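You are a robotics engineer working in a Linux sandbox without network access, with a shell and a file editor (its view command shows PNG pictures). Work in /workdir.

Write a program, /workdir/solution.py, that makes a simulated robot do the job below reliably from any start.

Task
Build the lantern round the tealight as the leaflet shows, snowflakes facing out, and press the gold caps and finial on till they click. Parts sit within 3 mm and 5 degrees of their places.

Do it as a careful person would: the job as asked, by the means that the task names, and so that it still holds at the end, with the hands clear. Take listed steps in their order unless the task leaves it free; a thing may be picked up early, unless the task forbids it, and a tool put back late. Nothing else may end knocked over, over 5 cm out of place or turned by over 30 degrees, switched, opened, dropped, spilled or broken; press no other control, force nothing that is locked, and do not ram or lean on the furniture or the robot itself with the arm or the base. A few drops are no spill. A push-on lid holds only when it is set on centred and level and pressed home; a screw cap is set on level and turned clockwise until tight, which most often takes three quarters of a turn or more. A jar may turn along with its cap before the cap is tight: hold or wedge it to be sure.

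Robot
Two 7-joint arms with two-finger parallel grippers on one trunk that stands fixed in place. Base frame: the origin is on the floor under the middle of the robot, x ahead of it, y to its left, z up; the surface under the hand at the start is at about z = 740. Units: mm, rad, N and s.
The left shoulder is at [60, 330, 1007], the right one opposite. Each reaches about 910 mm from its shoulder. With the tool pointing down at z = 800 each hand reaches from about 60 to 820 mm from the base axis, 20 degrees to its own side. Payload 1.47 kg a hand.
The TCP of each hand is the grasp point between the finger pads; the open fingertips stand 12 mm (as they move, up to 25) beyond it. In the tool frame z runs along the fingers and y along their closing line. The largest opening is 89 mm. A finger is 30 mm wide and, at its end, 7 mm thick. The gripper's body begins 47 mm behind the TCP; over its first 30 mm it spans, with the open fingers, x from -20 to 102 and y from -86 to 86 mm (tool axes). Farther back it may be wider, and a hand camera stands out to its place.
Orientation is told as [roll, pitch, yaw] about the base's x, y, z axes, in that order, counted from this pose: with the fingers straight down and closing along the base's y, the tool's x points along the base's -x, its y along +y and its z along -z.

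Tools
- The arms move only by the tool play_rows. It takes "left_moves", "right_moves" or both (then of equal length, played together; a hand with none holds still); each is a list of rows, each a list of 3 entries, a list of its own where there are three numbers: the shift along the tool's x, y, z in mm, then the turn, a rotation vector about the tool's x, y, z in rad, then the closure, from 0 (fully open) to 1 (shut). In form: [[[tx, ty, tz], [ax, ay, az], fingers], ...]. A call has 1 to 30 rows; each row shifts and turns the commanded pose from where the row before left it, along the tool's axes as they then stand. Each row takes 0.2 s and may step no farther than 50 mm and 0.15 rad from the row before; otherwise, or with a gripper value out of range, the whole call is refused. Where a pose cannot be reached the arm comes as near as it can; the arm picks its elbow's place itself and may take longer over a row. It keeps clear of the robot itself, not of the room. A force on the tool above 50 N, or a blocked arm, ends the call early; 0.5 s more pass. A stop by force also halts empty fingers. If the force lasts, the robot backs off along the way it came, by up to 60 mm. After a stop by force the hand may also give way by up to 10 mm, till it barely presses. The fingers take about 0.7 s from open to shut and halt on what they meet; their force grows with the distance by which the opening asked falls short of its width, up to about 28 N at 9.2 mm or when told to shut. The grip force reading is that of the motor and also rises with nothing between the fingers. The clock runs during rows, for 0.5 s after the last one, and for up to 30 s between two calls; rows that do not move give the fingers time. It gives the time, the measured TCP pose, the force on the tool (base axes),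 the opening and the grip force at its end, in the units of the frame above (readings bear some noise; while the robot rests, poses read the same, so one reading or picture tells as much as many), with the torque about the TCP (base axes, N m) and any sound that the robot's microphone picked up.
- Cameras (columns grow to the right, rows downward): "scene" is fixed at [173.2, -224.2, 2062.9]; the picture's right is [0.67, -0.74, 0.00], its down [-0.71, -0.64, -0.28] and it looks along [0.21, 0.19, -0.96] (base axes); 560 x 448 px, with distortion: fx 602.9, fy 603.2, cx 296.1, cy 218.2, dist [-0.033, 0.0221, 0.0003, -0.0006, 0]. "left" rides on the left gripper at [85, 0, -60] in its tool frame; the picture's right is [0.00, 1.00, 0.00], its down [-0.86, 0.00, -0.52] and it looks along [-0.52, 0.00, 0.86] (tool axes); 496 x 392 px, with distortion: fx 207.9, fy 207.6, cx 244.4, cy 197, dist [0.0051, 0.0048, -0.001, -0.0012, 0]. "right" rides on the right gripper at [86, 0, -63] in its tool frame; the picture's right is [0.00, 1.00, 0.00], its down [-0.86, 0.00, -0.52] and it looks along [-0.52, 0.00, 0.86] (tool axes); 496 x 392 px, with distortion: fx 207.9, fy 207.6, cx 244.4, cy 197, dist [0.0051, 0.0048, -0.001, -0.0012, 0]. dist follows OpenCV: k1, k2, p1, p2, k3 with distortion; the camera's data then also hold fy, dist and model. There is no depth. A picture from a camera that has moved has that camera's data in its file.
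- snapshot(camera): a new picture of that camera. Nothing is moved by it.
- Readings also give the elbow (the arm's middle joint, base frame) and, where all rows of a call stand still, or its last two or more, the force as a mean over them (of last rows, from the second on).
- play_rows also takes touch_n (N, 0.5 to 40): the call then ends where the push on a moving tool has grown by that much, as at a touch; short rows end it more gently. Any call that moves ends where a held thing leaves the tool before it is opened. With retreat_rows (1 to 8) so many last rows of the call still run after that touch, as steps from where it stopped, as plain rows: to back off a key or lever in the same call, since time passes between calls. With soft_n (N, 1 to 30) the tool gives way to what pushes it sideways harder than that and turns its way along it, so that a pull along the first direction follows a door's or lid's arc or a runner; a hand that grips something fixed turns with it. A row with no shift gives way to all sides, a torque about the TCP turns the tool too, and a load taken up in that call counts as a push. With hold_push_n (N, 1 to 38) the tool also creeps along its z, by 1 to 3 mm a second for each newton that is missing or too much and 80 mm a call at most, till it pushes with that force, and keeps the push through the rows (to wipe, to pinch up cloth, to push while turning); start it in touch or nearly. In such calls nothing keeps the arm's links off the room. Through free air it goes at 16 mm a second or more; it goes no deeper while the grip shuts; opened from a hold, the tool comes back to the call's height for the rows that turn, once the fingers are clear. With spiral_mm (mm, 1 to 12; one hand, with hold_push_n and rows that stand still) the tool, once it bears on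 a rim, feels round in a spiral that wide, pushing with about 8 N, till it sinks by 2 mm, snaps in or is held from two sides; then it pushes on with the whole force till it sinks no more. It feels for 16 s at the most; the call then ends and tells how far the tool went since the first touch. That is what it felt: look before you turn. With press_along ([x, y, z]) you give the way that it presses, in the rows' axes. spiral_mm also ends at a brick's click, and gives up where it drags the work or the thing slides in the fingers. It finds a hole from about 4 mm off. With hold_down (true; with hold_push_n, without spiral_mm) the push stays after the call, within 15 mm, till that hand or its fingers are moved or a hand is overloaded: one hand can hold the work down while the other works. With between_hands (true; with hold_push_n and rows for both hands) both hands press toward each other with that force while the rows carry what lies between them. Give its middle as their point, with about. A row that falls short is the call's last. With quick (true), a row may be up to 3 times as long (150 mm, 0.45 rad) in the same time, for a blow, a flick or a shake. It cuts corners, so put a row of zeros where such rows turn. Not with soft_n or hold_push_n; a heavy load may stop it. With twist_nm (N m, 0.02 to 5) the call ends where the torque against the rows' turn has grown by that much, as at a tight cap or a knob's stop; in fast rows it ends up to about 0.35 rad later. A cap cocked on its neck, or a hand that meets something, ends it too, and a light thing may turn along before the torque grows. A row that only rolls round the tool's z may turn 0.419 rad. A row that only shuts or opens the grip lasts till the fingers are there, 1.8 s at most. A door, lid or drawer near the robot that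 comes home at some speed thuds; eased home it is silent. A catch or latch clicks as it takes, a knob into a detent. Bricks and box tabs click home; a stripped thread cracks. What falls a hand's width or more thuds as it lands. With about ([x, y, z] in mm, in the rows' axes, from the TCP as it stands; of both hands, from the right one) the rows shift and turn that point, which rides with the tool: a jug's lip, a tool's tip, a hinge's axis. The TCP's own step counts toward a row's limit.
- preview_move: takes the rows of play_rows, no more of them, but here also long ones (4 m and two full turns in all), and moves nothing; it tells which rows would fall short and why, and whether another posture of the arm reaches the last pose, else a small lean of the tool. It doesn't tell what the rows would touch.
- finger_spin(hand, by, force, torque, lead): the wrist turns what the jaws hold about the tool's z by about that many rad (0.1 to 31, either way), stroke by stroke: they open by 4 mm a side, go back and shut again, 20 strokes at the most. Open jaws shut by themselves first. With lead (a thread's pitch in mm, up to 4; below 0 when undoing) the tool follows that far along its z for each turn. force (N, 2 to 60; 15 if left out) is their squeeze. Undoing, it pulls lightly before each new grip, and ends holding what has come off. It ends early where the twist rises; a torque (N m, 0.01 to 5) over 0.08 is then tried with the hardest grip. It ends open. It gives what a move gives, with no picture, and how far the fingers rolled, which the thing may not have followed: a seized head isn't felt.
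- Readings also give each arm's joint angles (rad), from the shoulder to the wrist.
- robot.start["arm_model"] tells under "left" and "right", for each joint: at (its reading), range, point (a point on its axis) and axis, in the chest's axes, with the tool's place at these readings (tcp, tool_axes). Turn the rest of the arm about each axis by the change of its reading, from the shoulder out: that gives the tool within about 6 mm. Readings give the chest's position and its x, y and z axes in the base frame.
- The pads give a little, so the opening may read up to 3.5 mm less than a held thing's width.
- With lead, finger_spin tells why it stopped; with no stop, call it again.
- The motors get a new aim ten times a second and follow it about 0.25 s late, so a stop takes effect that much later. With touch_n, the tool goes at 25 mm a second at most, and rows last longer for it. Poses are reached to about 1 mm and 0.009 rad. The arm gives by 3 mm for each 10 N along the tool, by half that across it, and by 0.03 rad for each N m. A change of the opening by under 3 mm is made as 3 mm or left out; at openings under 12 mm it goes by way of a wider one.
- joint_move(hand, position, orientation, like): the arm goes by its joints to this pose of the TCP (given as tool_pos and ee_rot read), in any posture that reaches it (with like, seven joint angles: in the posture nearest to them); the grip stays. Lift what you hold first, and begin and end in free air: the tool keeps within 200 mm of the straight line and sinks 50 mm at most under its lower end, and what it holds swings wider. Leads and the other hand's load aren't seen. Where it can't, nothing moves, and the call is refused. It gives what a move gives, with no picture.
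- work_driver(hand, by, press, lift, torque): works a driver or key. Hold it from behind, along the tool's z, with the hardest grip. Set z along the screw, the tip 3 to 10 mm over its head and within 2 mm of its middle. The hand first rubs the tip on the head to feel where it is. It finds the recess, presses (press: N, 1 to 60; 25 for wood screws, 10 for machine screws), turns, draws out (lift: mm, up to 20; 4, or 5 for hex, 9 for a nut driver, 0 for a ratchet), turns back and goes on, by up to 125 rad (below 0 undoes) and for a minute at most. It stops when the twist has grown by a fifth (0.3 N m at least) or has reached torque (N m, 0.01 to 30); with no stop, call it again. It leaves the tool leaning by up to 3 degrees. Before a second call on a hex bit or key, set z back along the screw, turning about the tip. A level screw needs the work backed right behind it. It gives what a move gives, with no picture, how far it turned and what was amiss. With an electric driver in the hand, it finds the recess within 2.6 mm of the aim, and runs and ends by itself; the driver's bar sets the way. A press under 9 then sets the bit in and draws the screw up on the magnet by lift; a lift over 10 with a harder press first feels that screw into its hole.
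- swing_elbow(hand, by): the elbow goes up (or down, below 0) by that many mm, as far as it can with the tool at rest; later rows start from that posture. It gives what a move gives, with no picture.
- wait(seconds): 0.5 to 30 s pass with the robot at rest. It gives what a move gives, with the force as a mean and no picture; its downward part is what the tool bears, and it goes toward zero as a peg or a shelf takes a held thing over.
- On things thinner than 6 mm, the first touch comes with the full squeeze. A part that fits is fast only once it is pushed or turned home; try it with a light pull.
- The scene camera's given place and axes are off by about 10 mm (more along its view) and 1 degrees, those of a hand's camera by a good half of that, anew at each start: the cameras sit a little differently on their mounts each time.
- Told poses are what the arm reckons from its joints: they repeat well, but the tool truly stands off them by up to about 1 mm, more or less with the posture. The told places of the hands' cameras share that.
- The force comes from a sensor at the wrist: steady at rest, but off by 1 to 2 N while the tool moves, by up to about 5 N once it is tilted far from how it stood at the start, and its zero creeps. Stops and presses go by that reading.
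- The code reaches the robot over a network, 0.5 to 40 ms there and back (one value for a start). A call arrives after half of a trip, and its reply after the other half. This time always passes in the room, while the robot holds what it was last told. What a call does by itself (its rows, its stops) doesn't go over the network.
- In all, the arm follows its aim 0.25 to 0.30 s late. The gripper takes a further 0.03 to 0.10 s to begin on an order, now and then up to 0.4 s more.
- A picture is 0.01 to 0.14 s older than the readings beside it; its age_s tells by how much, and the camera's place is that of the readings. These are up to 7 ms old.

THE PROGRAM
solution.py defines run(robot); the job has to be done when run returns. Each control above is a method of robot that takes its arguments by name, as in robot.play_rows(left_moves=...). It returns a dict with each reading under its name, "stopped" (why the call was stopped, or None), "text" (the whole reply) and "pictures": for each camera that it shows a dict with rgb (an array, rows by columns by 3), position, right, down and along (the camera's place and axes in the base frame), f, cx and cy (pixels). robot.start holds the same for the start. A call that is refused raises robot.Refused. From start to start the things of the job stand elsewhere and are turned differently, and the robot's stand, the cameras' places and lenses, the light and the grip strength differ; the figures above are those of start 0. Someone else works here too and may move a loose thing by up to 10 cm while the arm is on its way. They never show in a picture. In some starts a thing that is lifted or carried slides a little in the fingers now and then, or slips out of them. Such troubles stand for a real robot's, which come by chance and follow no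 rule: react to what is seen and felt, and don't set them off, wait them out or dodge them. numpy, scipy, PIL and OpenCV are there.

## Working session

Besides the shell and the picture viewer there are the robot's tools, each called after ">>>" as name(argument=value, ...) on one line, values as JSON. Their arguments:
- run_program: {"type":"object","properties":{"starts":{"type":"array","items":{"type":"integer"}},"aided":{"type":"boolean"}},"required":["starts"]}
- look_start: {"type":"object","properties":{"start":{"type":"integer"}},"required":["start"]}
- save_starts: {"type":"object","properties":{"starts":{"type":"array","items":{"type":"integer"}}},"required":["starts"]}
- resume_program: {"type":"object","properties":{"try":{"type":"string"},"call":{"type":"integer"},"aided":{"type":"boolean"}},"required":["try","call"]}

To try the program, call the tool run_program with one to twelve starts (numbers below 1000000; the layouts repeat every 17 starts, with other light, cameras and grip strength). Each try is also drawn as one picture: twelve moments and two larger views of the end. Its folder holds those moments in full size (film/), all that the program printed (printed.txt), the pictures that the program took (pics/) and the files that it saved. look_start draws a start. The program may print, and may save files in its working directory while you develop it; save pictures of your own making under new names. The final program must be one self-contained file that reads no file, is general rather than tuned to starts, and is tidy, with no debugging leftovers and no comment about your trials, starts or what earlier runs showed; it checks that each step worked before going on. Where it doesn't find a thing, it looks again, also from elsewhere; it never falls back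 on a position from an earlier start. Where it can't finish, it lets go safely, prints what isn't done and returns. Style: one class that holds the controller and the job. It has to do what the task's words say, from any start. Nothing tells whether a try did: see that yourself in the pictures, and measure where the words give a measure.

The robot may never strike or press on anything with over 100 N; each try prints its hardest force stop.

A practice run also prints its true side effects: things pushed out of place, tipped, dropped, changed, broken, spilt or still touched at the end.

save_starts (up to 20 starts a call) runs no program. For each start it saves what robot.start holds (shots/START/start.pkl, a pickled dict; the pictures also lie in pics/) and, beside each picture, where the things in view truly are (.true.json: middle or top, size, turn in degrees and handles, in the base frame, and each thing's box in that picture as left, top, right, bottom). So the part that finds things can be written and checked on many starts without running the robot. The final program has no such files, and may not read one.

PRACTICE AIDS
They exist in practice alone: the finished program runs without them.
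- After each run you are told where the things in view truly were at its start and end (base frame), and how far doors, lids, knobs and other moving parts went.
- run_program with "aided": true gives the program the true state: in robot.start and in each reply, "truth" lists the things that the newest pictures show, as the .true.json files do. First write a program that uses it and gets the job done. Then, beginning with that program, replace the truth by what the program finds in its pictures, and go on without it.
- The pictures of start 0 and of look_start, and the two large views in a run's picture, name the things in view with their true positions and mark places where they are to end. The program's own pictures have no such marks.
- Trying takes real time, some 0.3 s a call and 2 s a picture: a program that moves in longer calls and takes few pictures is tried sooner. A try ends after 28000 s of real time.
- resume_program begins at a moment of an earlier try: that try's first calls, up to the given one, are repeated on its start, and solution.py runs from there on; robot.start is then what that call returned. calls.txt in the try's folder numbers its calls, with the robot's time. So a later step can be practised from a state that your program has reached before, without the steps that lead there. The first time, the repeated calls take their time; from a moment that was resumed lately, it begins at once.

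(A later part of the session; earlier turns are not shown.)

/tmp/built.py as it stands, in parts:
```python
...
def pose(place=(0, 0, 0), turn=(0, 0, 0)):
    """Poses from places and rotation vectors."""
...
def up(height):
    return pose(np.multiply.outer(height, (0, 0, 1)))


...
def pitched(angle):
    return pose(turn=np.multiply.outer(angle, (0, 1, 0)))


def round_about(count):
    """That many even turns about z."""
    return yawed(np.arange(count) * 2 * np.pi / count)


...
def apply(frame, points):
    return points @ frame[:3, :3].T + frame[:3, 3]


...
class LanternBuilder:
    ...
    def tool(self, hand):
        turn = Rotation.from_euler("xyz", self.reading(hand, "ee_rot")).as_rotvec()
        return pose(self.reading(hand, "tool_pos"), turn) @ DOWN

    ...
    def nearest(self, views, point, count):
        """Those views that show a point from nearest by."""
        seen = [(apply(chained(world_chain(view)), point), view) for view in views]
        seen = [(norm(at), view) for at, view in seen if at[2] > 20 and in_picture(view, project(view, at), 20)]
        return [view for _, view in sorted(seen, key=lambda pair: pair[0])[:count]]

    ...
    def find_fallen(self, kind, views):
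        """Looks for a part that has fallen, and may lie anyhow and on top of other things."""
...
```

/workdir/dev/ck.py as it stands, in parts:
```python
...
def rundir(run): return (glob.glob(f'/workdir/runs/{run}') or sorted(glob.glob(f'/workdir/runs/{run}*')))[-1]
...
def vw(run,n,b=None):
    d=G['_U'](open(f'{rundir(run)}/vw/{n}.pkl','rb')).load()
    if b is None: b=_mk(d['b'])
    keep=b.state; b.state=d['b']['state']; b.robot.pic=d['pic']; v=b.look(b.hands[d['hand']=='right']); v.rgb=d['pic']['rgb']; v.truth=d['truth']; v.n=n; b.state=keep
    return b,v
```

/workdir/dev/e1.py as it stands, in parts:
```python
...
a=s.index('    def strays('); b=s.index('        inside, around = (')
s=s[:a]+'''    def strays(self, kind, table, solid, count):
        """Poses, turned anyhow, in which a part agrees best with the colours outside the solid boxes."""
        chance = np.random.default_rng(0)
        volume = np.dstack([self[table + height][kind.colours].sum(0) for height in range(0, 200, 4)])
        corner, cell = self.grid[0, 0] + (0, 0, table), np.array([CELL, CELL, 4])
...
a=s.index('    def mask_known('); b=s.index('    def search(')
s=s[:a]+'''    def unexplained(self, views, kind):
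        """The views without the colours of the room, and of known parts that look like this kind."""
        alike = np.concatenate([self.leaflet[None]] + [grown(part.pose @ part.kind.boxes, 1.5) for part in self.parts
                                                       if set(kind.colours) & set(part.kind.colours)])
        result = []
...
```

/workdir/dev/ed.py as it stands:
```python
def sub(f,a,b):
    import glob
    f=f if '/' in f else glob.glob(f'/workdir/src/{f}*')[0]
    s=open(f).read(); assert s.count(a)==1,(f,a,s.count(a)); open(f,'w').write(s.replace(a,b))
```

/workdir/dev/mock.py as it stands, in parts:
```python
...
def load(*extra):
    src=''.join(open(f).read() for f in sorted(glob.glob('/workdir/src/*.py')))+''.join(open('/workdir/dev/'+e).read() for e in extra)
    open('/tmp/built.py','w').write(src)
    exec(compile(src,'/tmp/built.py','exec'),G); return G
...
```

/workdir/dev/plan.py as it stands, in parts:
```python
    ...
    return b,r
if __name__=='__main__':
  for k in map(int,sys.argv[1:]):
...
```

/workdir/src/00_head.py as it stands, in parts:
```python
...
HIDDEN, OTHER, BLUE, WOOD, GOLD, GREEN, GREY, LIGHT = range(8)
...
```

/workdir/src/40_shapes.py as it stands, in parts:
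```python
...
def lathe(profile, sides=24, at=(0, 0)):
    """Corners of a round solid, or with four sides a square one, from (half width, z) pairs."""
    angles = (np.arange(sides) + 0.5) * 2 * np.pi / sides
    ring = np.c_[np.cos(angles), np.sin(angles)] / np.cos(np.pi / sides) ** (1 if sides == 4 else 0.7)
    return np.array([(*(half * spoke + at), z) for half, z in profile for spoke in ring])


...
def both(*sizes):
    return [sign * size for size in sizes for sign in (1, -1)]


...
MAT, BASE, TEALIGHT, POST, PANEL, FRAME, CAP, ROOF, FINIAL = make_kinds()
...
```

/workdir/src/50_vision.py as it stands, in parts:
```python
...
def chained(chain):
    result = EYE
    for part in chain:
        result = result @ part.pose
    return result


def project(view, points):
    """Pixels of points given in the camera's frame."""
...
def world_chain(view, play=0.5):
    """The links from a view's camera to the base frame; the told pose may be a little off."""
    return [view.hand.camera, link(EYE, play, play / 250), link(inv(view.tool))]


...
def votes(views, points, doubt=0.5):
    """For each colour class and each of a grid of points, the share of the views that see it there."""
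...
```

```bash
cd /workdir && cat dev/fall.py dev/ck.py dev/drops.py dev/devlib.py dev/full.py dev/rep.sh dev/mk.sh; ls runs | tail -8; grep -n "DROP" runs/*025*/*/log.txt 2>/dev/null | cut -c1-160 | head -20; ls runs/*025* | head
```

```text
# fall.py RUN call...: replays the search after a drop from the saved views
import os
from ck import *
import sys,time
np.set_printoptions(precision=1)
run=sys.argv[1]
fs=sorted(int(f.split('/')[-1][:-4]) for f in glob.glob(rundir(run)+'/vw/*.pkl'))
for arg in sys.argv[2:]:
    n,name=arg.split(':'); n=int(n); kind=G['_KINDS'][{'frame':'crown frame'}.get(name,name)]
    nx=[f for f in fs if f>n]
    b,_=vw(run,nx[3]); V=[vw(run,f,b)[1] for f in nx[:4]]
    W=[vw(run,f,b)[1] for f in nx[4:8]]
    def over(part,*a):
        m=apply(part.pose,kind.middle); w=[v for v in b.nearest(W,m,4) if norm(v.tool[:3,3]-m)<220]
        return w if len(w)>2 else V
    b.look_over=over; b.look_closer=lambda *a:V; b.pairs={}
    L=[]; b.log=lambda *a,**k:L.append(a)
    t=time.time(); k=len(b.parts); b.search_views(kind,V)
    print('==',arg,f'{time.time()-t:.0f}s',[(apply(p.pose,kind.middle),p.pose[:3,2],p.pose[:3,1],p.seat is not None) for p in b.parts[k:]],V[0].truth and [(t['name'][-6:],t['centre']) for t in V[0].truth if kind.name in t['name']])
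    for a in L:
        if a[0]=='identify': print('  ',a[1],*a[2:4],end=';')
        elif a[0] in('at seat','found','green'): print('  ',*a)
    print()
    if '-c' in os.environ.get('F','') and b.parts[k:] and b.parts[-1].seat is None:
        seat=[s for s in SEATS[kind.name] if not b.filled(kind,s)][0]; b.log=lambda *a,**k:print(*a); b.choose(b.parts[-1:],seat)
from data import *
import data
load('devlib.py','truth.py'); globals().update({k:v for k,v in G.items() if not k.startswith('__')})
class NoRobot:
    n=0
    def snapshot(s,camera): return {'pictures':{camera:s.pic}}
def _mk(d):
    b=LanternBuilder.__new__(LanternBuilder); b.__dict__.update(d); b.robot=NoRobot(); b.log=lambda *a,**k:print(*a); return b
def rundir(run): return (glob.glob(f'/workdir/runs/{run}') or sorted(glob.glob(f'/workdir/runs/{run}*')))[-1]
def ck(run,n): return _mk(G['_U'](open(f'{rundir(run)}/ck/{n}.pkl','rb')).load())
def vw(run,n,b=None):
    d=G['_U'](open(f'{rundir(run)}/vw/{n}.pkl','rb')).load()
    if b is None: b=_mk(d['b'])
    keep=b.state; b.state=d['b']['state']; b.robot.pic=d['pic']; v=b.look(b.hands[d['hand']=='right']); v.rgb=d['pic']['rgb']; v.truth=d['truth']; v.n=n; b.state=keep
    return b,v
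DROP={'tealight':1,'post':3,'panel':4,'crown frame':1,'cap':2,'roof':1,'finial':1}
class Dropper(Dev):
    def move(s,hand,path,stride=45.0,**g):
        if not hasattr(s,'todo'):
            s.todo=dict(DROP); s.rng=np.random.default_rng(int(abs(s.hands[0].camera.pose[0,3])*1e6)%100000); s.armed=True
        p=hand.part
        if p and s.armed and s.todo.get(p.kind.name,0)>0 and stride==45.0 and len(path)>4 and not s.other(hand).part:
            s.todo[p.kind.name]-=1; s.armed=False
            k=int(s.rng.integers(1,len(path)+2))
            poses=[hand.aim]+list(path[:k])+[path[min(k,len(path)-1)]]*0
            Dev.move(s,hand,list(path[:max(1,k-1)]))
            hand.closure=1-(hand.width+8)/WIDEST
            Dev.move(s,hand,[hand.aim]*3); hand.closure=1.0
            s.log('DROPPED',p.kind.name,apply(s.tool(hand)@hand.hold,p.kind.middle))
            return Dev.move(s,hand,[hand.aim]*3)
        return Dev.move(s,hand,path,stride,**g)
    def install(s,kind,seat):
        s.armed=True
        try: Dev.install(s,kind,seat)
        except Trouble as t:
            s.log('GAVE UP',t); s.stand_clear(); raise
def run(robot):
    b=Dropper(robot)
    try: b.run()
    except Exception: b.log(traceback.format_exc()); raise
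    b.log('END',f"t{b.state['time']:.0f} real{_time.time()-b.t0:.0f}")

import pickle,os,time as _time,traceback
np.set_printoptions(precision=1,suppress=True,linewidth=200)
_KINDS={k.name:k for k in (MAT,BASE,TEALIGHT,POST,PANEL,FRAME,CAP,ROOF,FINIAL)}
class _P(pickle.Pickler):
    def persistent_id(s,o):
        if isinstance(o,Record) and any(o is k for k in _KINDS.values()): return o.name
class _U(pickle.Unpickler):
    def persistent_load(s,p): return _KINDS[p]
class Proxy:
    def __init__(s,r,b): s.r=r; s.b=b; s.n=0; s.start=r.start; s.Refused=r.Refused; s.f=open('trace.txt','w')
    def __getattr__(s,name):
        fn=getattr(s.r,name)
        def call(**k):
            s.n+=1; r=fn(**k); s.last=r; s.b.note(r)
            h='left' if 'left_moves' in k or k.get('hand')=='left' else 'right'
            extra={a:v for a,v in k.items() if not a.endswith('_moves')}
            if name=='snapshot': s.f.write(f"{s.n} snap {k['camera']}\n")
            elif h+'_tool_pos' in r:
                s.f.write(f"{s.n} t{r['time']:.1f} {name} {h} {len(k.get(h+'_moves',[]))} {extra} {r[h+'_tool_pos']} F{r[h+'_wrist_force']} w{r[h+'_grip_width']} {r['stopped'] or ''} {r.get('sound') or ''}\n")
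            s.f.flush(); return r
        return call
def _drawn(sights,half=75,sc=2,tag=''):
    v=sights[0].view; U=[];S=[]
    for s in sights:
        T=chained(s.chain); sh=outline(v,s.shape,T,s.covers)
        U.append(project(v,apply(T,s.shape.points[sh]))); sup=getattr(s,'support',[])
        S.append(sup if len(sup)==len(sh) else np.full(len(sh),2))
    s=sights[0]; P=project(v,apply(chained(s.chain),s.shape.points)); c=(P.min(0)+P.max(0))/2
    half=int(np.clip((P.max(0)-P.min(0)).max()*0.5+25,50,190)); sc=300/(2*half)
    c=np.clip(np.round(c),0,[495,391]).astype(int); U=np.vstack(U); S=np.hstack(S)
    im=np.pad((255*v.image.clip(0,1)**(0.75/2.2)).astype(np.uint8),((half,half),(half,half),(0,0)))[c[1]:c[1]+2*half,c[0]:c[0]+2*half]
    im=cv2.resize(im,(300,300),interpolation=cv2.INTER_CUBIC)
    for u,ok in zip((U-c+half+0.5)*sc-0.5,S):
        if abs(u).max()<999: cv2.circle(im,tuple(np.round(u*16).astype(int).tolist()),12,[(255,0,0),(0,255,0),(255,255,0)][int(ok)],-1,cv2.LINE_AA,4)
    cv2.putText(im,str(tag),(4,14),0,0.45,(255,255,0),1)
    return im
class Dev(LanternBuilder):
    def __init__(s,r):
        s.truth={}; s.logf=open('log.txt','w'); s.t0=_time.time(); s.k=0
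        for d in ('ck','ov','vw'): os.makedirs(d,exist_ok=True)
        p=Proxy(r,s)
        if r.start['time']>0:
            d=_U(open(open('/workdir/dev/resume.txt').read().strip(),'rb')).load()
            p.n=d.pop('calls'); s.__dict__.update(d); s.robot=p; s.state=r.start; s.resumed=True
        else:
            super().__init__(p); s.note(r.start); s.resumed=False
    def note(s,r):
        for t in r.get('truth') or []:
            s.truth[(t['name'],)+tuple(np.round(np.array(t['centre'])/12))]=t
    def dump(s):
        d={k:v for k,v in s.__dict__.items() if k not in('robot','logf','t0','resumed')}; d['calls']=s.robot.n
        d['state']={k:v for k,v in s.state.items() if k!='pictures'}
        return d
    def checkpoint(s,tag):
        _P(open(f'ck/{s.robot.n}.pkl','wb')).dump(s.dump()); s.log('== CK',tag,f"t{s.state['time']:.0f} real{_time.time()-s.t0:.0f}")
    def look(s,hand):
        v=super().look(hand); v.n=s.robot.n; d=s.dump()
        d={k:x for k,x in d.items() if k not in('views','truth')}
        _P(open(f'vw/{v.n}.pkl','wb')).dump(dict(b=d,hand=hand.name,pic=s.robot.last['pictures'][hand.name],truth=s.robot.last.get('truth')))
        return v
    def log(s,*a,sights=None):
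        s.logf.write(f'{s.robot.n} '+' '.join(f'{x:.2f}' if isinstance(x,float) else str(x) for x in a)+'\n'); s.logf.flush()
        if sights:
            for v in {id(x.view):x.view for x in sights}.values():
                s.k+=1; cv2.imwrite(f'ov/{v.n:04d}_{s.k}.png',_drawn([x for x in sights if x.view is v],tag=f'{v.n} {a[0]} {v.hand.name}')[...,::-1])
def run(robot):
    b=Dev(robot)
    try: b.run()
    except Exception: b.log(traceback.format_exc()); raise
    b.log('END',f"t{b.state['time']:.0f} real{_time.time()-b.t0:.0f}")
#!/bin/sh
# rep.sh RUN: troubles of each start of a run
for d in /workdir/runs/$1_*; do echo "== $(basename $d) $(tail -1 $d/printed.txt | cut -c1-100)"; grep -E "TROUBLE|SLID|short|back off|END|Error|DROPPED|GAVE|nudge|felt|press home|hand over|set down" $d/log.txt | cut -c1-${2:-70} | tr '\n' ';' | sed 's/TROUBLE/!/g'; echo; done
#!/bin/sh
# mk.sh [dev file ...]: builds solution.py from src, with dev files appended
cd /workdir; cat src/*.py > solution.py
for f in "$@"; do cat dev/$f >> solution.py; done
python -c "import ast;ast.parse(open('solution.py').read())" && wc -l solution.py
024_start25
024_start26
024_start30
024_start33
025_start0
025_start12
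025_start3
025_start5
runs/025_start0:
calls.txt
ck
film
film.png
log.txt
ov
pics
printed.txt
solution.py
```

```bash
cd /workdir && grep -h "DROPPED" runs/025_start5/log.txt runs/025_start12/log.txt | cut -c1-100; cat dev/mv.py; python - <<'E'
import json
print(json.dumps(json.load(open('shots/0/pics/000_scene.true.json')))[:900] if __import__('os').path.exists('shots/0/pics/000_scene.true.json') else __import__('glob').glob('shots/0/*'))
E
```

```text
91 DROPPED tealight [540.9 -54.  866.1]
118 DROPPED post [ 606.1 -116.5  947.3]
136 DROPPED post [606.2 -23.5 957.9]
154 DROPPED post [470.  -19.5 937.5]
92 DROPPED tealight [473.5  30.  842. ]
118 DROPPED post [547.9 119.3 935.9]
200 DROPPED post [655.9 -64.5 958.7]
218 DROPPED post [544.   12.3 998.3]
307 DROPPED panel [655.9 -19.  951.9]
327 DROPPED panel [603.5  79.2 966.8]
403 DROPPED panel [619.   44.2 961.7]
472 DROPPED panel [640.3 152.  926.9]
# mv.py RUN a b [cols] [kind]: montage of the saved views in a call range (with unexplained colours of a kind tinted)
from ck import *
import sys
run,a,z=sys.argv[1],int(sys.argv[2]),int(sys.argv[3]); cols=int(sys.argv[4]) if len(sys.argv)>4 else 4
fs=[n for n in sorted(int(f.split('/')[-1][:-4]) for f in glob.glob(rundir(run)+'/vw/*.pkl')) if a<=n<=z]
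ims=[]
for n in fs:
    b,v=vw(run,n); im=(255*(v.rgb/255)**0.8).astype(np.uint8)
    if len(sys.argv)>5:
        kind=G['_KINDS'][sys.argv[5]]; u=b.unexplained([v],kind)[0].colours
        im[np.isin(u,kind.colours)]=(255,0,255); im[u==HIDDEN]//=3
    cv2.putText(im,str(n),(4,18),0,0.6,(255,255,0),2); ims.append(cv2.resize(im,None,fx=.75,fy=.75,interpolation=cv2.INTER_AREA))
ims+=[ims[0]*0]*(-len(ims)%cols)
cv2.imwrite('/workdir/pics/a.png',np.vstack([np.hstack(ims[i:i+cols]) for i in range(0,len(ims),cols)])[...,::-1])
{"time_s": 0.0, "things": [{"name": "battery tealight", "centre": [392.0, -3.0, 765.0], "size": [38.0, 38.0, 34.0], "yaw": -79.0, "tilt": 0, "foot_top_z": [748.0, 782.0], "box": [271, 232, 288, 250]}, {"name": "grooved post", "centre": [405.0, 280.0, 798.0], "size": [18.0, 18.0, 100.0], "yaw": -90.0, "tilt": 0, "foot_top_z": [748.0, 848.0], "box": [178, 138, 197, 165]}, {"name": "snowflake panel", "centre": [539.0, 255.0, 798.0], "size": [80.0, 2.0, 100.0], "yaw": -90.0, "tilt": 1, "foot_top_z": [748.0, 848.0], "box": [235, 107, 252, 136]}, {"name": "grooved post", "centre": [405.0, 225.0, 798.0], "size": [18.0, 18.0, 100.0], "yaw": -90.0, "tilt": 0, "foot_top_z": [748.0, 848.0], "box": [197, 153, 215, 180]}, {"name": "snowflake panel", "centre": [539.0, 140.0, 798.0], "size": [80.0, 2.0, 100.0], "yaw": -90.0, "tilt": 1, "foot_top_z": [748.0, 848.0], "box": [259, 129, 288, 167]}, {"name"
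```

```bash
cd /workdir/dev && time python fall.py 025_start12 118:post 200:post 218:post 2>&1 | cut -c1-420; python fall.py 025_start5 118:post 136:post 154:post 2>&1 | cut -c1-420
```

```text
== 118:post 17s [(array([535.4,  57.4, 756.7]), array([-0.2, -1. ,  0. ]), array([-1. ,  0.2,  0. ]), False)] None
   [656.7  27.1 814.2] pos0/-135:0.30;   [655.5  25.8 818.7] pos0/-134:0.31;   [655.6  26.1 823.6] pos0/-67:0.32;   at seat post 0.2985468956406869 [1.  1.  0.4] [0.31, 0.32]
   [564.5  27.  814.8] pos0/-168:0.29;   [563.8  26.5 821.1] pos1/13:0.31;   [562.9  26.4 822.8] pos0/23:0.33;   at seat post 0.2853745541022592 [0.8 0.8 1. ] [0.31, 0.33]
   [564.7 -65.8 815.4] pos0/-52:0.28;   [564.7 -65.7 818.3] pos0/-33:0.28;   [564.7 -65.5 821.4] pos0/54:0.27;   at seat post 0.281947261663286 [0.9 0.1 1.6] [0.28, 0.27]
   [656.  -67.1 815.2] pos1/102:0.28;   [656.6 -66.4 819.1] pos0/96:0.28;   [656.4 -66.5 823.4] pos2/75:0.28;   at seat post 0.2825719120135364 [ 0.5 -2.3  1.4] [0.28, 0.28]
   [535.8  57.3 756.6] pos90/80:0.93 pos90/-100:0.93;   [535.8  57.2 756.7] pos90/80:0.93 pos90/-100:0.93;   [535.8  57.3 756.7] pos90/80:0.93 pos90/80:0.92;   [497.4  26.8 761.3] pos99/12:0.32 pos109/10:0.29;   [535.3  57.8 766.4] pos102/-99:0.77 pos118/78:0.59;   [535.   57.5 756.8] pos90/-100:0.93 pos90/-100:0.93;   [489.1  31.4 761.6] pos94/-6:0.38 pos88/13:0.38;   [535.4  57.4 756.7] pos90/80:0.93 pos90/-100:0.9
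== 200:post 1s [(array([655.5, -65.2, 813.9]), array([0., 0., 1.]), array([ 1., -0., -0.]), True)] None
   [562.3  28.3 814.2] pos3/-83:0.28;   [562.3  27.8 819.5] pos3/-82:0.28;   [562.2  26.8 826.3] pos0/-80:0.30;   at seat post 0.28390367553865653 [-1.7  4.   0.4] [0.28, 0.3]
   [561.  -64.6 815.5] pos2/2:0.36;   [561.2 -64.4 819.4] pos2/1:0.34;   [563.4 -66.4 825.9] pos1/176:0.30;   at seat post 0.3617511520737327 [-4.3  0.4  1.6] [0.34, 0.3]
   [656.5 -65.  815.1] pos0/50:0.92;   [656.5 -65.1 815.4] pos0/49:0.92;   [656.6 -65.3 819.6] pos0/28:0.88;   at seat post 0.9155495978552279 [0.9 0.1 1.3] [0.92, 0.88]

== 218:post 18s [(array([469.4, -39. , 756.6]), array([-0.9,  0.5, -0. ]), array([-0.5, -0.9, -0. ]), False)] None
   [563.8  28.4 813.7] pos1/-123:0.30;   [563.7  28.2 818.4] pos2/-121:0.29;   [563.8  27.4 823.2] pos2/-92:0.28;   at seat post 0.29955947136563876 [ 0.7  2.5 -0.2] [0.29, 0.28]
   [563.1 -65.3 814.2] pos2/68:0.25;   [562.9 -65.  819. ] pos2/86:0.26;   [562.7 -65.  822.4] pos2/101:0.25;   at seat post 0.2535377358490566 [-1.1 -2.   0.4] [0.26, 0.25]
   [468.9 -39.3 756.4] pos90/-31:0.93 pos90/-31:0.93;   [437.2 -22.  762.7] pos91/-31:0.59 pos97/-32:0.57;   [432.2 -21.3 764.4] pos87/-22:0.46 pos98/-18:0.40;   [462.2  16.2 794.7] pos142/68:0.38 pos142/68:0.38;   [ 772.3 -196.5  763.4] pos89/-87:0.69 pos100/73:0.65;   [469.4 -39.  756.6] pos90/149:1.03 pos90/149:1.03;   [450.3 -27.7 756.7] pos90/-31:0.76 pos90/-31:0.74;   [441.3 -22.4 756.4] pos90/-31:0.69 pos85/15
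== 118:post 1s [(array([ 606. , -115.9,  814.3]), array([-0.,  0.,  1.]), array([1., 0., 0.]), True)] None
   [605.6 -23.9 813.2] pos0/117:0.27;   [606.1 -23.3 819.1] pos1/171:0.30;   [605.4 -24.3 826.6] pos1/-2:0.33;   at seat post 0.2698191933240612 [-0.3 -0.1 -1.1] [0.3, 0.33]
   [512.7 -24.3 816.6] pos0/148:0.31;   [513.3 -25.1 820.3] pos0/-177:0.31;   [513.5 -24.8 825.1] pos0/-103:0.33;   at seat post 0.3082706766917293 [-1.  -0.4  2.3] [0.31, 0.33]
   [ 513.4 -116.   813.9] pos0/71:0.36;   [ 513.3 -116.2  821. ] pos0/-17:0.35;   [ 513.3 -116.2  824.8] pos0/107:0.36;   at seat post 0.3563218390804598 [-0.7 -0.1 -0.4] [0.35, 0.36]
   [ 606.2 -115.8  815.4] pos0/-51:0.84;   [ 606.2 -115.7  815.6] pos0/-50:0.84;   [ 606.  -114.9  823.6] pos0/138:0.73;   at seat post 0.8386699507389163 [0.2 0.2 1.1] [0.84, 0.73]

== 136:post 0s [(array([605.9, -23.9, 814.3]), array([-0.,  0.,  1.]), array([-0.,  1., -0.]), True)] None
   [605.6 -23.9 815.5] pos0/76:0.81;   [605.6 -23.9 815.7] pos0/83:0.81;   [605.2 -22.9 818.4] pos0/118:0.79;   at seat post 0.8077858880778589 [-0.3 -0.   1.2] [0.81, 0.79]

== 154:post 1s [(array([470.6, -19.8, 798. ]), array([0., 0., 1.]), array([ 0.1,  1. , -0. ]), False)] None
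   [514.3 -24.6 813.8] pos0/-38:0.29;   [514.3 -24.8 818.8] pos0/-13:0.32;   [514.3 -24.8 824.1] pos0/-56:0.30;   at seat post 0.2943221320973349 [ 0.1 -0.4 -0.5] [0.32, 0.3]
   [ 512.4 -114.4  814.6] pos0/104:0.27;   [ 512.3 -114.2  819.9] pos0/132:0.27;   [ 513.  -114.5  823.9] pos2/-10:0.30;   at seat post 0.2726045883940621 [-1.5  1.3  0.3] [0.27, 0.3]
   found post [470.6 -19.8 748. ] 1.3669952046303522 0.819047619047619 0.819047619047619

real	0m36.229s
user	0m57.111s
sys	0m0.944s
```

```bash
cd /workdir/dev && cat > ends.py <<'E'
from ck import *
import sys
def setup(run,n):
    fs=sorted(int(f.split('/')[-1][:-4]) for f in glob.glob(rundir(run)+'/vw/*.pkl'))
    nx=[f for f in fs if f>n]
    b,_=vw(run,nx[3]); V=[vw(run,f,b)[1] for f in nx[:4]]; W=[vw(run,f,b)[1] for f in nx[4:8]]
    def over(part,*a):
        m=apply(part.pose,POST.middle); w=[v for v in b.nearest(W,m,4) if norm(v.tool[:3,3]-m)<220]
        return w if len(w)>2 else V
    b.look_over=over; b.look_closer=lambda *a:V; b.pairs={}; b.log=lambda *a,**k:0; b.chance=np.random.default_rng(0)
    b.find_fallen(POST,V)
    return b,b.parts[-1],V,W
if __name__=='__main__':
  rows=[]
  for n in (118,218):
    b,p,V,W=setup('025_start12',n)
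    for z in (4,96):
        row=[]
        for v in W+V[:2]:
            q=apply(chained(world_chain(v))@p.pose,np.array([0,0,z])); c=np.round(project(v,q)).astype(int)
            im=np.pad(v.rgb,((300,300),(300,300),(0,0)))[c[1]+300-22:c[1]+300+22,c[0]+300-22:c[0]+300+22]
            im=cv2.resize(im,(176,176),interpolation=cv2.INTER_CUBIC) if im.size else np.zeros((176,176,3),np.uint8)
            cv2.putText(im,f'{z} d{norm(q):.0f}',(2,12),0,0.4,(255,255,0),1); row.append(im)
        rows.append(np.hstack(row))
  cv2.imwrite('/workdir/pics/a.png',np.vstack(rows)[...,::-1])
E
python ends.py
```

```text
(no output)
```

View /workdir/pics/a.png

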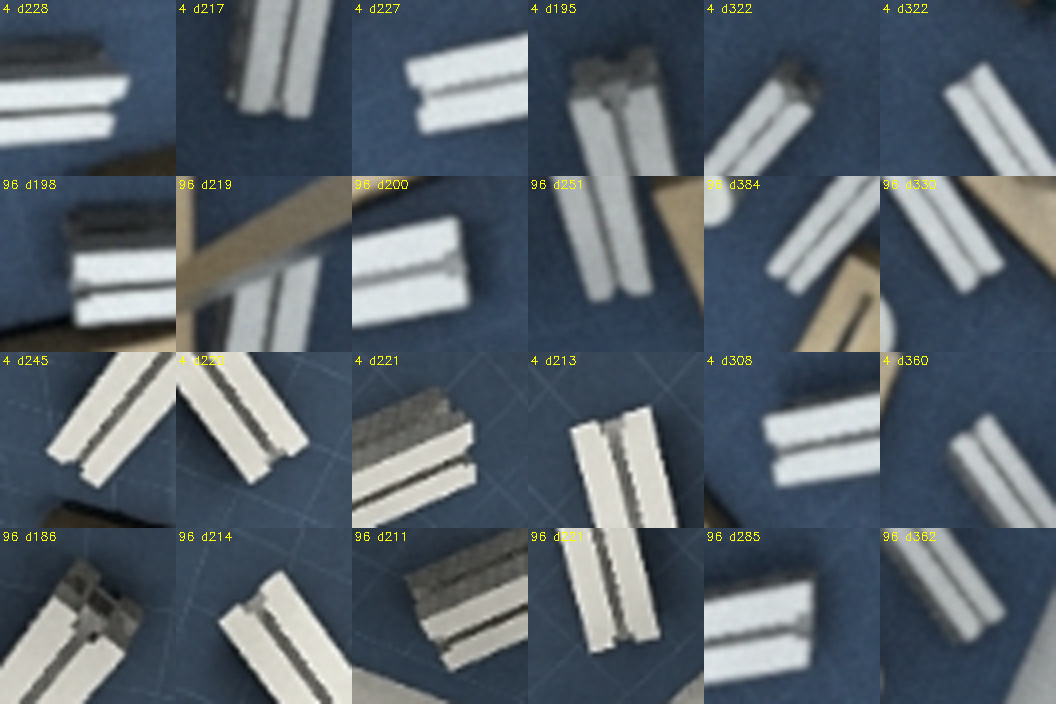

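```bash
cd /workdir/dev && cat ed.py && cat > /tmp/e1.py <<'E'
import sys; sys.path.insert(0,'/workdir/dev')
from ed import sub
sub('40','''    rib = np.vstack([lathe([(3.75, 0), (3.75, 92)], 4, (5.25, 5.25)), lathe([(3, 100)], 4, (6, 6))])
''','''    rib = np.vstack([lathe([(3.75, 6), (3.75, 94)], 4, (5.25, 5.25)), lathe([(3, 0), (3, 100)], 4, (6, 6))])
''')
sub('40','''name="post", colours=[GREY, LIGHT], symmetry=round_about(4), entry''','''name="post", colours=[GREY, LIGHT], symmetry=either_way_up(100, 4), entry''')
sub('40','''[lathe([(2.9, 100)], 4)], 4),''','''[lathe([(2.9, z)], 4) for z in (0, 100)], 4),''')
sub('40','''        lookalikes=(round_about(16)[:4, None] @ flips).reshape(-1, 4, 4),
''','''        lookalikes=round_about(16)[:4],
''')
sub('40','''for z in (12, 30, 55, 88)], both(45, 70, 90, 110, 135), [6], extra=2))''','''for z in (12, 30, 55, 88)], both(45, 70, 90), [6], extra=2))''')
sub('40','''symmetry=up([0, 100]) @ flips, entry''','''symmetry=either_way_up(100, 1), entry''')
sub('40','''symmetry=np.concatenate([round_about(4), up(6) @ flips[1] @ round_about(4)]), entry''','''symmetry=either_way_up(6, 4), entry''')
sub('40','''def lying(middle''','''def either_way_up(height, turns):
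    """The symmetries of a part that looks the same upside down and after that many even turns."""
    return np.concatenate([round_about(turns), up(height) @ pitched(np.pi) @ round_about(turns)])


def lying(middle''')
sub('40','''    flips, anyhow = pitched([0, np.pi]), pose(turn=Rotation.create_group("I").as_rotvec())
''','''    anyhow = pose(turn=Rotation.create_group("I").as_rotvec())
''')
sub('40','''lookalikes=flips,''','''lookalikes=pitched([0, np.pi / 2]),''')
sub('75','''                part.pose = max(part.pose @ kind.symmetry, key=lambda alike: alike[2, 2].round(3))
''','''                part.pose = max(part.pose @ kind.symmetry, key=lambda alike: alike[2, 2].round(3))
                if kind is TEALIGHT:
                    part.pose = max(part.pose @ either_way_up(16, 1), key=lambda way: flame(close, way) + way[2, 2] / 3)
''')
sub('50','''def overlap(sights''','''def flame(views, place):
    """How much of a flame the views show for a tealight in this pose."""
    return votes(views, apply(place, np.array([[(0, 0, 22), (0, 0, 26)]])))[[GOLD, WOOD]].sum(0).mean()


def overlap(sights''')
E
python /tmp/e1.py; grep -n "flips\b" ../src/40_shapes.py | cut -c1-120 | grep -v "flips=" ; python fall.py 025_start12 92:tealight 118:post 218:post 2>&1 | grep == | cut -c1-250;  python fall.py 025_start5 91:tealight 2>&1 | cut -c1-250
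```

```text
def sub(f,a,b):
    import glob
    f=f if '/' in f else glob.glob(f'/workdir/src/{f}*')[0]
    s=open(f).read(); assert s.count(a)==1,(f,a,s.count(a)); open(f,'w').write(s.replace(a,b))
45:    for spot, tilt, depth, side, flip in product(spots, tilts, depths, sideways, flips):
== 92:tealight 0s [(array([474.7,  30. , 755.7]), array([0., 0., 1.]), array([-0.,  1., -0.]), False)] None
== 118:post 14s [(array([535.5,  57.3, 756.9]), array([-0.2, -1. , -0. ]), array([ 0., -0., -1.]), False)] None
== 218:post 14s [(array([469.4, -39. , 756.7]), array([ 0.9, -0.5,  0. ]), array([-0., -0.,  1.]), False)] None
== 91:tealight 8s [(array([533.7, -53.8, 777.3]), array([0.6, 0.1, 0.8]), array([ 0.2,  0.9, -0.3]), False)] None
   [560.5 -70.5 763.3] tea1/-56:0.47;   [558.1 -68.2 766.7] tea0/17:0.44;   [560.9 -71.1 779.5] tea0/62:0.31;   at seat tealight 0.47217107821894544 [ 0.4 -0.4 -9. ] [0.44, 0.31]
   found tealight [339.2  89.3 739.9] 1.3855039584550926 0.3669064748201439 0.3669064748201439
   [538.2 -53.4 776.9] tea88/23:0.56 tea88/22:0.56;   [533.5 -54.  776.7] tea50/28:0.67 tea49/26:0.67;   [533.5 -54.  776.7] tea49/27:0.65 tea90/21:0.55;   [533.6 -53.9 776.8] tea49/25:0.66 tea49/25:0.66;   [533.8 -53.6 777.5] tea41/22:0.70 tea40/19:
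```

```bash
cd /workdir && (cd dev && python plan.py 1 2>&1 | tail -3 | cut -c1-200) && sed -i "1s/.*/DROP={'tealight':1,'post':1,'panel':2,'crown frame':1,'cap':2,'roof':1,'finial':1}/" dev/drops.py && sh dev/mk.sh devlib.py drops.py
```

```text
1 teaR2 posR1 posR1 posR0 posR0 panR2 ~ panR4 panL14* handover panR8* croR1 capR3 pR0 capR2 pR0 capR3 pR0 capR3 pR0 rooR1 finR37* setdown finL10 pR0 t559 cpu35
2124 solution.py
```

>>> run_program(starts=[0,3,4,7])

```text
start 0: the program ran to its end; ended at 588 s after 302 calls; force stops 0; side effects: none; picture: runs/026_start0/film.png
truly, at the start (base frame, mm): battery tealight middle [392.0, -3.0, 765.0], turned -79.0 degrees; grooved post middle [405.0, 280.0, 798.0], turned -90.0 degrees; snowflake panel middle [539.0, 255.0, 798.0], turned -90.0 degrees; grooved post middle [405.0, 225.0, 798.0], turned -90.0 degrees; snowflake panel middle [539.0, 140.0, 798.0], turned -90.0 degrees; grooved post middle [405.0, 170.0, 798.0], turned -90.0 degrees; snowflake panel middle [629.0, 255.0, 798.0], turned -90.0 degrees; grooved post middle [405.0, 115.0, 798.0], turned -90.0 degrees; snowflake panel middle [629.0, 140.0, 798.0], turned -90.0 degrees; crown frame middle [605.0, -180.0, 759.0], turned -90.0 degrees; lantern roof middle [605.0, -310.0, 774.0], turned -90.0 degrees; corner cap middle [409.0, -353.0, 756.0], turned 128.0 degrees; corner cap middle [698.0, -123.0, 748.0], turned -25.0 degrees; corner cap middle [341.0, -117.0, 748.0], turned -80.0 degrees; corner cap middle [395.0, -305.0, 756.0], turned -90.0 degrees; pointed finial middle [451.0, -303.0, 758.0], turned 38.0 degrees
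truly, at the end (base frame, mm): battery tealight middle [529.0, -12.0, 782.0], turned -14.0 degrees; grooved post middle [476.0, 28.0, 815.0], turned -173.0 degrees; snowflake panel middle [539.0, 255.0, 798.0], turned -90.0 degrees; grooved post middle [488.0, -63.0, 815.0], turned -82.0 degrees; snowflake panel middle [563.0, -19.0, 814.0], turned 89.0 degrees; grooved post middle [568.0, 39.0, 815.0], turned -83.0 degrees; snowflake panel middle [629.0, 255.0, 798.0], turned -90.0 degrees; grooved post middle [580.0, -52.0, 815.0], turned -83.0 degrees; snowflake panel middle [629.0, 140.0, 798.0], turned -90.0 degrees; crown frame middle [605.0, -180.0, 759.0], turned -90.0 degrees; lantern roof middle [605.0, -310.0, 774.0], turned -90.0 degrees; corner cap middle [409.0, -353.0, 756.0], turned 128.0 degrees; corner cap middle [698.0, -123.0, 748.0], turned -25.0 degrees; corner cap middle [341.0, -117.0, 748.0], turned -80.0 degrees; corner cap middle [395.0, -305.0, 756.0], turned -90.0 degrees; pointed finial middle [452.0, -305.0, 758.0], turned -49.0 degrees
Not finished: the right arm was stopped: stopped in row 4 (right hand): the arm was blocked (hand on something outside); the commanded pose is now the measured one. Not in place: panel, panel, panel, panel, crown frame, cap, cap, cap, cap, roof, finial.

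start 3: the program ran to its end; ended at 580 s after 278 calls; force stops 0; side effects: lantern light is still touched; picture: runs/026_start3/film.png
truly, at the start (base frame, mm): battery tealight middle [358.0, -98.0, 765.0], turned -105.0 degrees; grooved post middle [355.0, 180.0, 798.0], turned -90.0 degrees; snowflake panel middle [489.0, 155.0, 798.0], turned -90.0 degrees; grooved post middle [355.0, 125.0, 798.0], turned -90.0 degrees; snowflake panel middle [489.0, 40.0, 798.0], turned -90.0 degrees; grooved post middle [355.0, 70.0, 798.0], turned -90.0 degrees; snowflake panel middle [579.0, 155.0, 798.0], turned -90.0 degrees; grooved post middle [355.0, 15.0, 798.0], turned -90.0 degrees; snowflake panel middle [579.0, 40.0, 798.0], turned -90.0 degrees; crown frame middle [538.0, -285.0, 759.0], turned -174.0 degrees; lantern roof middle [555.0, -410.0, 774.0], turned -90.0 degrees; corner cap middle [320.0, 21.0, 756.0], turned 150.0 degrees; corner cap middle [427.0, -270.0, 756.0], turned -11.0 degrees; corner cap middle [319.0, -334.0, 756.0], turned 103.0 degrees; corner cap middle [345.0, -405.0, 756.0], turned -90.0 degrees; pointed finial middle [601.0, -49.0, 758.0], turned -165.0 degrees
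truly, at the end (base frame, mm): battery tealight middle [293.0, 441.0, 1056.0], turned -14.0 degrees; grooved post middle [355.0, 180.0, 798.0], turned -90.0 degrees; snowflake panel middle [489.0, 155.0, 798.0], turned -90.0 degrees; grooved post middle [355.0, 125.0, 798.0], turned -90.0 degrees; snowflake panel middle [489.0, 40.0, 798.0], turned -90.0 degrees; grooved post middle [355.0, 70.0, 798.0], turned -90.0 degrees; snowflake panel middle [579.0, 155.0, 798.0], turned -90.0 degrees; grooved post middle [355.0, 15.0, 798.0], turned -90.0 degrees; snowflake panel middle [579.0, 40.0, 798.0], turned -90.0 degrees; crown frame middle [538.0, -285.0, 759.0], turned -174.0 degrees; lantern roof middle [555.0, -410.0, 774.0], turned -90.0 degrees; corner cap middle [320.0, 21.0, 756.0], turned 150.0 degrees; corner cap middle [427.0, -270.0, 756.0], turned -11.0 degrees; corner cap middle [319.0, -334.0, 756.0], turned 103.0 degrees; corner cap middle [345.0, -405.0, 756.0], turned -90.0 degrees; pointed finial middle [602.0, -51.0, 758.0], turned -75.0 degrees
Not finished: no tealight is to be found. Not in place: tealight, post, post, post, post, panel, panel, panel, panel, crown frame, cap, cap, cap, cap, roof, finial.

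start 4: the program ran to its end; ended at 1634 s after 798 calls; force stops 0; side effects: none; picture: runs/026_start4/film.png
truly, at the start (base frame, mm): battery tealight middle [439.0, -152.0, 765.0], turned -138.0 degrees; grooved post middle [455.0, 180.0, 798.0], turned -90.0 degrees; snowflake panel middle [589.0, 155.0, 798.0], turned -90.0 degrees; grooved post middle [455.0, 125.0, 798.0], turned -90.0 degrees; snowflake panel middle [589.0, 40.0, 798.0], turned -90.0 degrees; grooved post middle [455.0, 70.0, 798.0], turned -90.0 degrees; snowflake panel middle [679.0, 155.0, 798.0], turned -90.0 degrees; grooved post middle [455.0, 15.0, 798.0], turned -90.0 degrees; snowflake panel middle [679.0, 40.0, 798.0], turned -90.0 degrees; crown frame middle [655.0, -280.0, 759.0], turned -90.0 degrees; lantern roof middle [655.0, -410.0, 774.0], turned -90.0 degrees; corner cap middle [407.0, -415.0, 756.0], turned 123.0 degrees; corner cap middle [511.0, -194.0, 756.0], turned -61.0 degrees; corner cap middle [727.0, -395.0, 756.0], turned -1.0 degrees; corner cap middle [445.0, -405.0, 756.0], turned -90.0 degrees; pointed finial middle [497.0, -473.0, 750.0], turned -164.0 degrees
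truly, at the end (base frame, mm): battery tealight middle [617.0, -110.0, 782.0], turned 124.0 degrees; grooved post middle [577.0, -161.0, 815.0], turned -82.0 degrees; snowflake panel middle [622.0, -156.0, 815.0], turned 7.0 degrees; grooved post middle [656.0, -58.0, 815.0], turned -82.0 degrees; snowflake panel middle [662.0, -104.0, 815.0], turned 97.0 degrees; grooved post middle [565.0, -71.0, 815.0], turned -82.0 degrees; snowflake panel middle [571.0, -117.0, 815.0], turned -83.0 degrees; grooved post middle [668.0, -150.0, 815.0], turned -82.0 degrees; snowflake panel middle [611.0, -65.0, 815.0], turned -173.0 degrees; crown frame middle [617.0, -110.0, 868.0], turned -82.0 degrees; lantern roof middle [680.0, -183.0, 768.0], turned 60.0 degrees; corner cap middle [577.0, -162.0, 879.0], turned 111.0 degrees; corner cap middle [565.0, -70.0, 879.0], turned -41.0 degrees; corner cap middle [668.0, -149.0, 879.0], turned 25.0 degrees; corner cap middle [656.0, -58.0, 879.0], turned -18.0 degrees; pointed finial middle [497.0, -474.0, 750.0], turned -164.0 degrees
Not finished: a roof cannot be taken hold of where it is seen. Not in place: roof, finial.

start 7: the program ran to its end; ended at 1239 s after 644 calls; force stops 0; side effects: none; picture: runs/026_start7/film.png
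truly, at the start (base frame, mm): battery tealight middle [510.0, -70.0, 765.0], turned -90.0 degrees; grooved post middle [505.0, 230.0, 798.0], turned -90.0 degrees; snowflake panel middle [639.0, 205.0, 798.0], turned -90.0 degrees; grooved post middle [505.0, 175.0, 798.0], turned -90.0 degrees; snowflake panel middle [639.0, 90.0, 798.0], turned -90.0 degrees; grooved post middle [505.0, 120.0, 798.0], turned -90.0 degrees; snowflake panel middle [729.0, 205.0, 798.0], turned -90.0 degrees; grooved post middle [505.0, 65.0, 798.0], turned -90.0 degrees; snowflake panel middle [729.0, 90.0, 798.0], turned -90.0 degrees; crown frame middle [705.0, -230.0, 759.0], turned -90.0 degrees; lantern roof middle [705.0, -360.0, 774.0], turned -90.0 degrees; corner cap middle [483.0, -10.0, 756.0], turned 109.0 degrees; corner cap middle [546.0, -185.0, 756.0], turned 92.0 degrees; corner cap middle [614.0, -180.0, 756.0], turned -88.0 degrees; corner cap middle [495.0, -355.0, 756.0], turned -90.0 degrees; pointed finial middle [510.0, -123.0, 758.0], turned -132.0 degrees
truly, at the end (base frame, mm): grooved post middle [706.0, -23.0, 815.0], turned 179.0 degrees; snowflake panel middle [707.0, -68.0, 815.0], turned -89.0 degrees; grooved post middle [615.0, -115.0, 815.0], turned -91.0 degrees; snowflake panel middle [659.0, -23.0, 815.0], turned -180.0 degrees; grooved post middle [707.0, -115.0, 815.0], turned 179.0 degrees; snowflake panel middle [662.0, -115.0, 815.0], turned 0.0 degrees; grooved post middle [614.0, -23.0, 815.0], turned -89.0 degrees; snowflake panel middle [615.0, -69.0, 815.0], turned -90.0 degrees; crown frame middle [660.0, -69.0, 868.0], turned -89.0 degrees; lantern roof middle [705.0, -360.0, 774.0], turned -90.0 degrees; corner cap middle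 [706.0, -115.0, 879.0], turned 71.0 degrees; corner cap middle [614.0, -115.0, 879.0], turned -125.0 degrees; corner cap middle [706.0, -23.0, 879.0], turned -162.0 degrees
Not finished: no cap is to be found. Not in place: cap, roof, finial.
```

```bash
cd /workdir && sh dev/rep.sh 026 110
```

```text
== 026_start0 Not finished: the right arm was stopped: stopped in row 4 (right hand): the arm was blocked (hand on
90 felt -2.04;112 DROPPED tealight [391.   -1.  916.3];113 ! the tealight slipped out of the fingers;154 DROPPED post [404.5 170.1 918.3];155 ! the post slipped out of the fingers;250 DROPPED panel [ 553.2  -18.5 1024. ];251 ! the panel slipped out of the fingers;285 ! the right arm was stopped: stopped in row 16 (right hand): the arm was blocked; the commanded pose;287 ! the right arm was stopped: stopped in row 2 (right hand): the arm was blocked; the commanded pose ;289 ! the right arm was stopped: stopped in row 3 (right hand): the arm was blocked; the commanded pose ;291 ! the right arm was stopped: stopped in row 3 (right hand): the arm was blocked (hand on something o;293 ! the right arm was stopped: stopped in row 3 (right hand): the arm was blocked; the commanded pose ;295 ! the right arm was stopped: stopped in row 4 (right hand): the arm was blocked (hand on something o;297 ! the right arm was stopped: stopped in row 3 (right hand): the arm was blocked (hand on something o;299 ! the right arm was stopped: stopped in row 4 (right hand): the arm was blocked (hand on something o;301 ! the right arm was stopped: stopped in row 4 (right hand): the arm was blocked (hand on something o;301 GAVE UP the right arm was stopped: stopped in row 4 (right hand): the arm was blocked (hand on something o;302 END t588 real712;
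== 026_start3 Not finished: no tealight is to be found. Not in place: tealight, post, post, post, post, panel, pan
94 felt -2.15;116 DROPPED tealight [ 485.  -127.4  795.4];117 ! the tealight slipped out of the fingers;130 ! the tealight was not where it had been seen;197 ! no tealight is to be found;237 ! no tealight is to be found;277 ! no tealight is to be found;277 GAVE UP no tealight is to be found;278 END t580 real686;
== 026_start4 Not finished: a roof cannot be taken hold of where it is seen. Not in place: roof, finial.
91 DROPPED tealight [ 438.8 -151.4  819.8];92 ! the tealight slipped out of the fingers;139 DROPPED post [439.9 159.3 908.5];140 ! the post slipped out of the fingers;158 measure 1 0.71 0.88 SLID grip [-0.4  3.2] 2;163 measure 2 0.80 0.85 SLID grip [0. 3.] 2;250 DROPPED panel [ 658.3 -120.2  950.7];251 ! the panel slipped out of the fingers;268 DROPPED panel [611.3 -73.7 931.6];269 ! the panel slipped out of the fingers;354 measure 2 0.79 0.94 SLID grip [ 0.3 -2.7] 4;377 DROPPED crown frame [ 623.1 -150.8  912.1];378 ! the crown frame slipped out of the fingers;426 DROPPED cap [ 719.1 -229.   867.4];427 ! the cap slipped out of the fingers;458 press home right 0.51 [ 0.  0. -1.];477 DROPPED cap [ 656.7 -166.2  905.4];478 ! the cap slipped out of the fingers;495 measure 1 0.78 0.87 SLID grip [-2.5  1.6] -5;507 press home right 0.28 [ 0. -0. -1.];526 ! the cap slipped out of the fingers;550 ! the cap slipped out of the fingers;582 press home right 0.32 [ 0. -0. -1.];601 ! the cap was not where it had been seen;632 press home right 0.73 [ 0.  0. -1.];654 DROPPED roof [ 636.3 -188.7  937.8];655 ! the roof slipped out of the fingers;671 nudge right 4.50 [ 654.1 -215.4  770.1] [65.  0.  0.] [ 0.   0.6 -0.8];676 ! a roof cannot be taken hold of where it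 is seen;695 ! the roof was not where it had been seen;729 nudge right 1.08 [ 664.3 -212.6  768.9] [53. 53.  0.] [-0.2  0.2 -1. ];734 ! a roof cannot be taken hold of where it is seen;750 nudge right 1.23 [ 668.4 -205.   769.5] [46. 46.  0.] [-0.2  0.2 -1. ];755 ! a roof cannot be taken hold of where it is seen;771 nudge right 0.94 [ 674.2 -195.7  769.7] [46. 46.  0.] [-0.2  0.2 -1. ];776 ! a roof cannot be taken hold of where it is seen;792 nudge right 1.55 [ 676.4 -192.9  769.4] [38.9 38.9  0. ] [-0.2  0.2 -1. ];797 ! a roof cannot be taken hold of where it is seen;797 GAVE UP a roof cannot be taken hold of where it is seen;798 END t1634 real2276;
== 026_start7 Not finished: no cap is to be found. Not in place: cap, roof, finial.
89 DROPPED tealight [509.5 -68.  820.2];90 ! the tealight slipped out of the fingers;134 DROPPED post [705.9 -23.9 957.7];135 ! the post slipped out of the fingers;221 DROPPED panel [695.9 -62.8 993.3];222 ! the panel slipped out of the fingers;247 hand over right 3.41 [ 502.7  -38.5 1056.3] [-0.5 -0.8 -0.3];290 DROPPED panel [ 661.7 -114.1  931.1];291 ! the panel slipped out of the fingers;358 DROPPED crown frame [660.3 -69.6 900.5];359 ! the crown frame slipped out of the fingers;382 DROPPED cap [ 706.3 -116.   905.4];383 ! the cap slipped out of the fingers;415 press home right 0.63 [ 0.  0. -1.];432 DROPPED cap [ 622.2 -129.2  926.4];433 ! the cap slipped out of the fingers;485 press home right 0.31 [ 0.  0. -1.];508 set down [ 489.6 -229.6  755.3] [-1.  0.  0.] 0.10;563 ! no cap is to be found;603 ! no cap is to be found;643 ! no cap is to be found;643 GAVE UP no cap is to be found;644 END t1239 real1686;
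```

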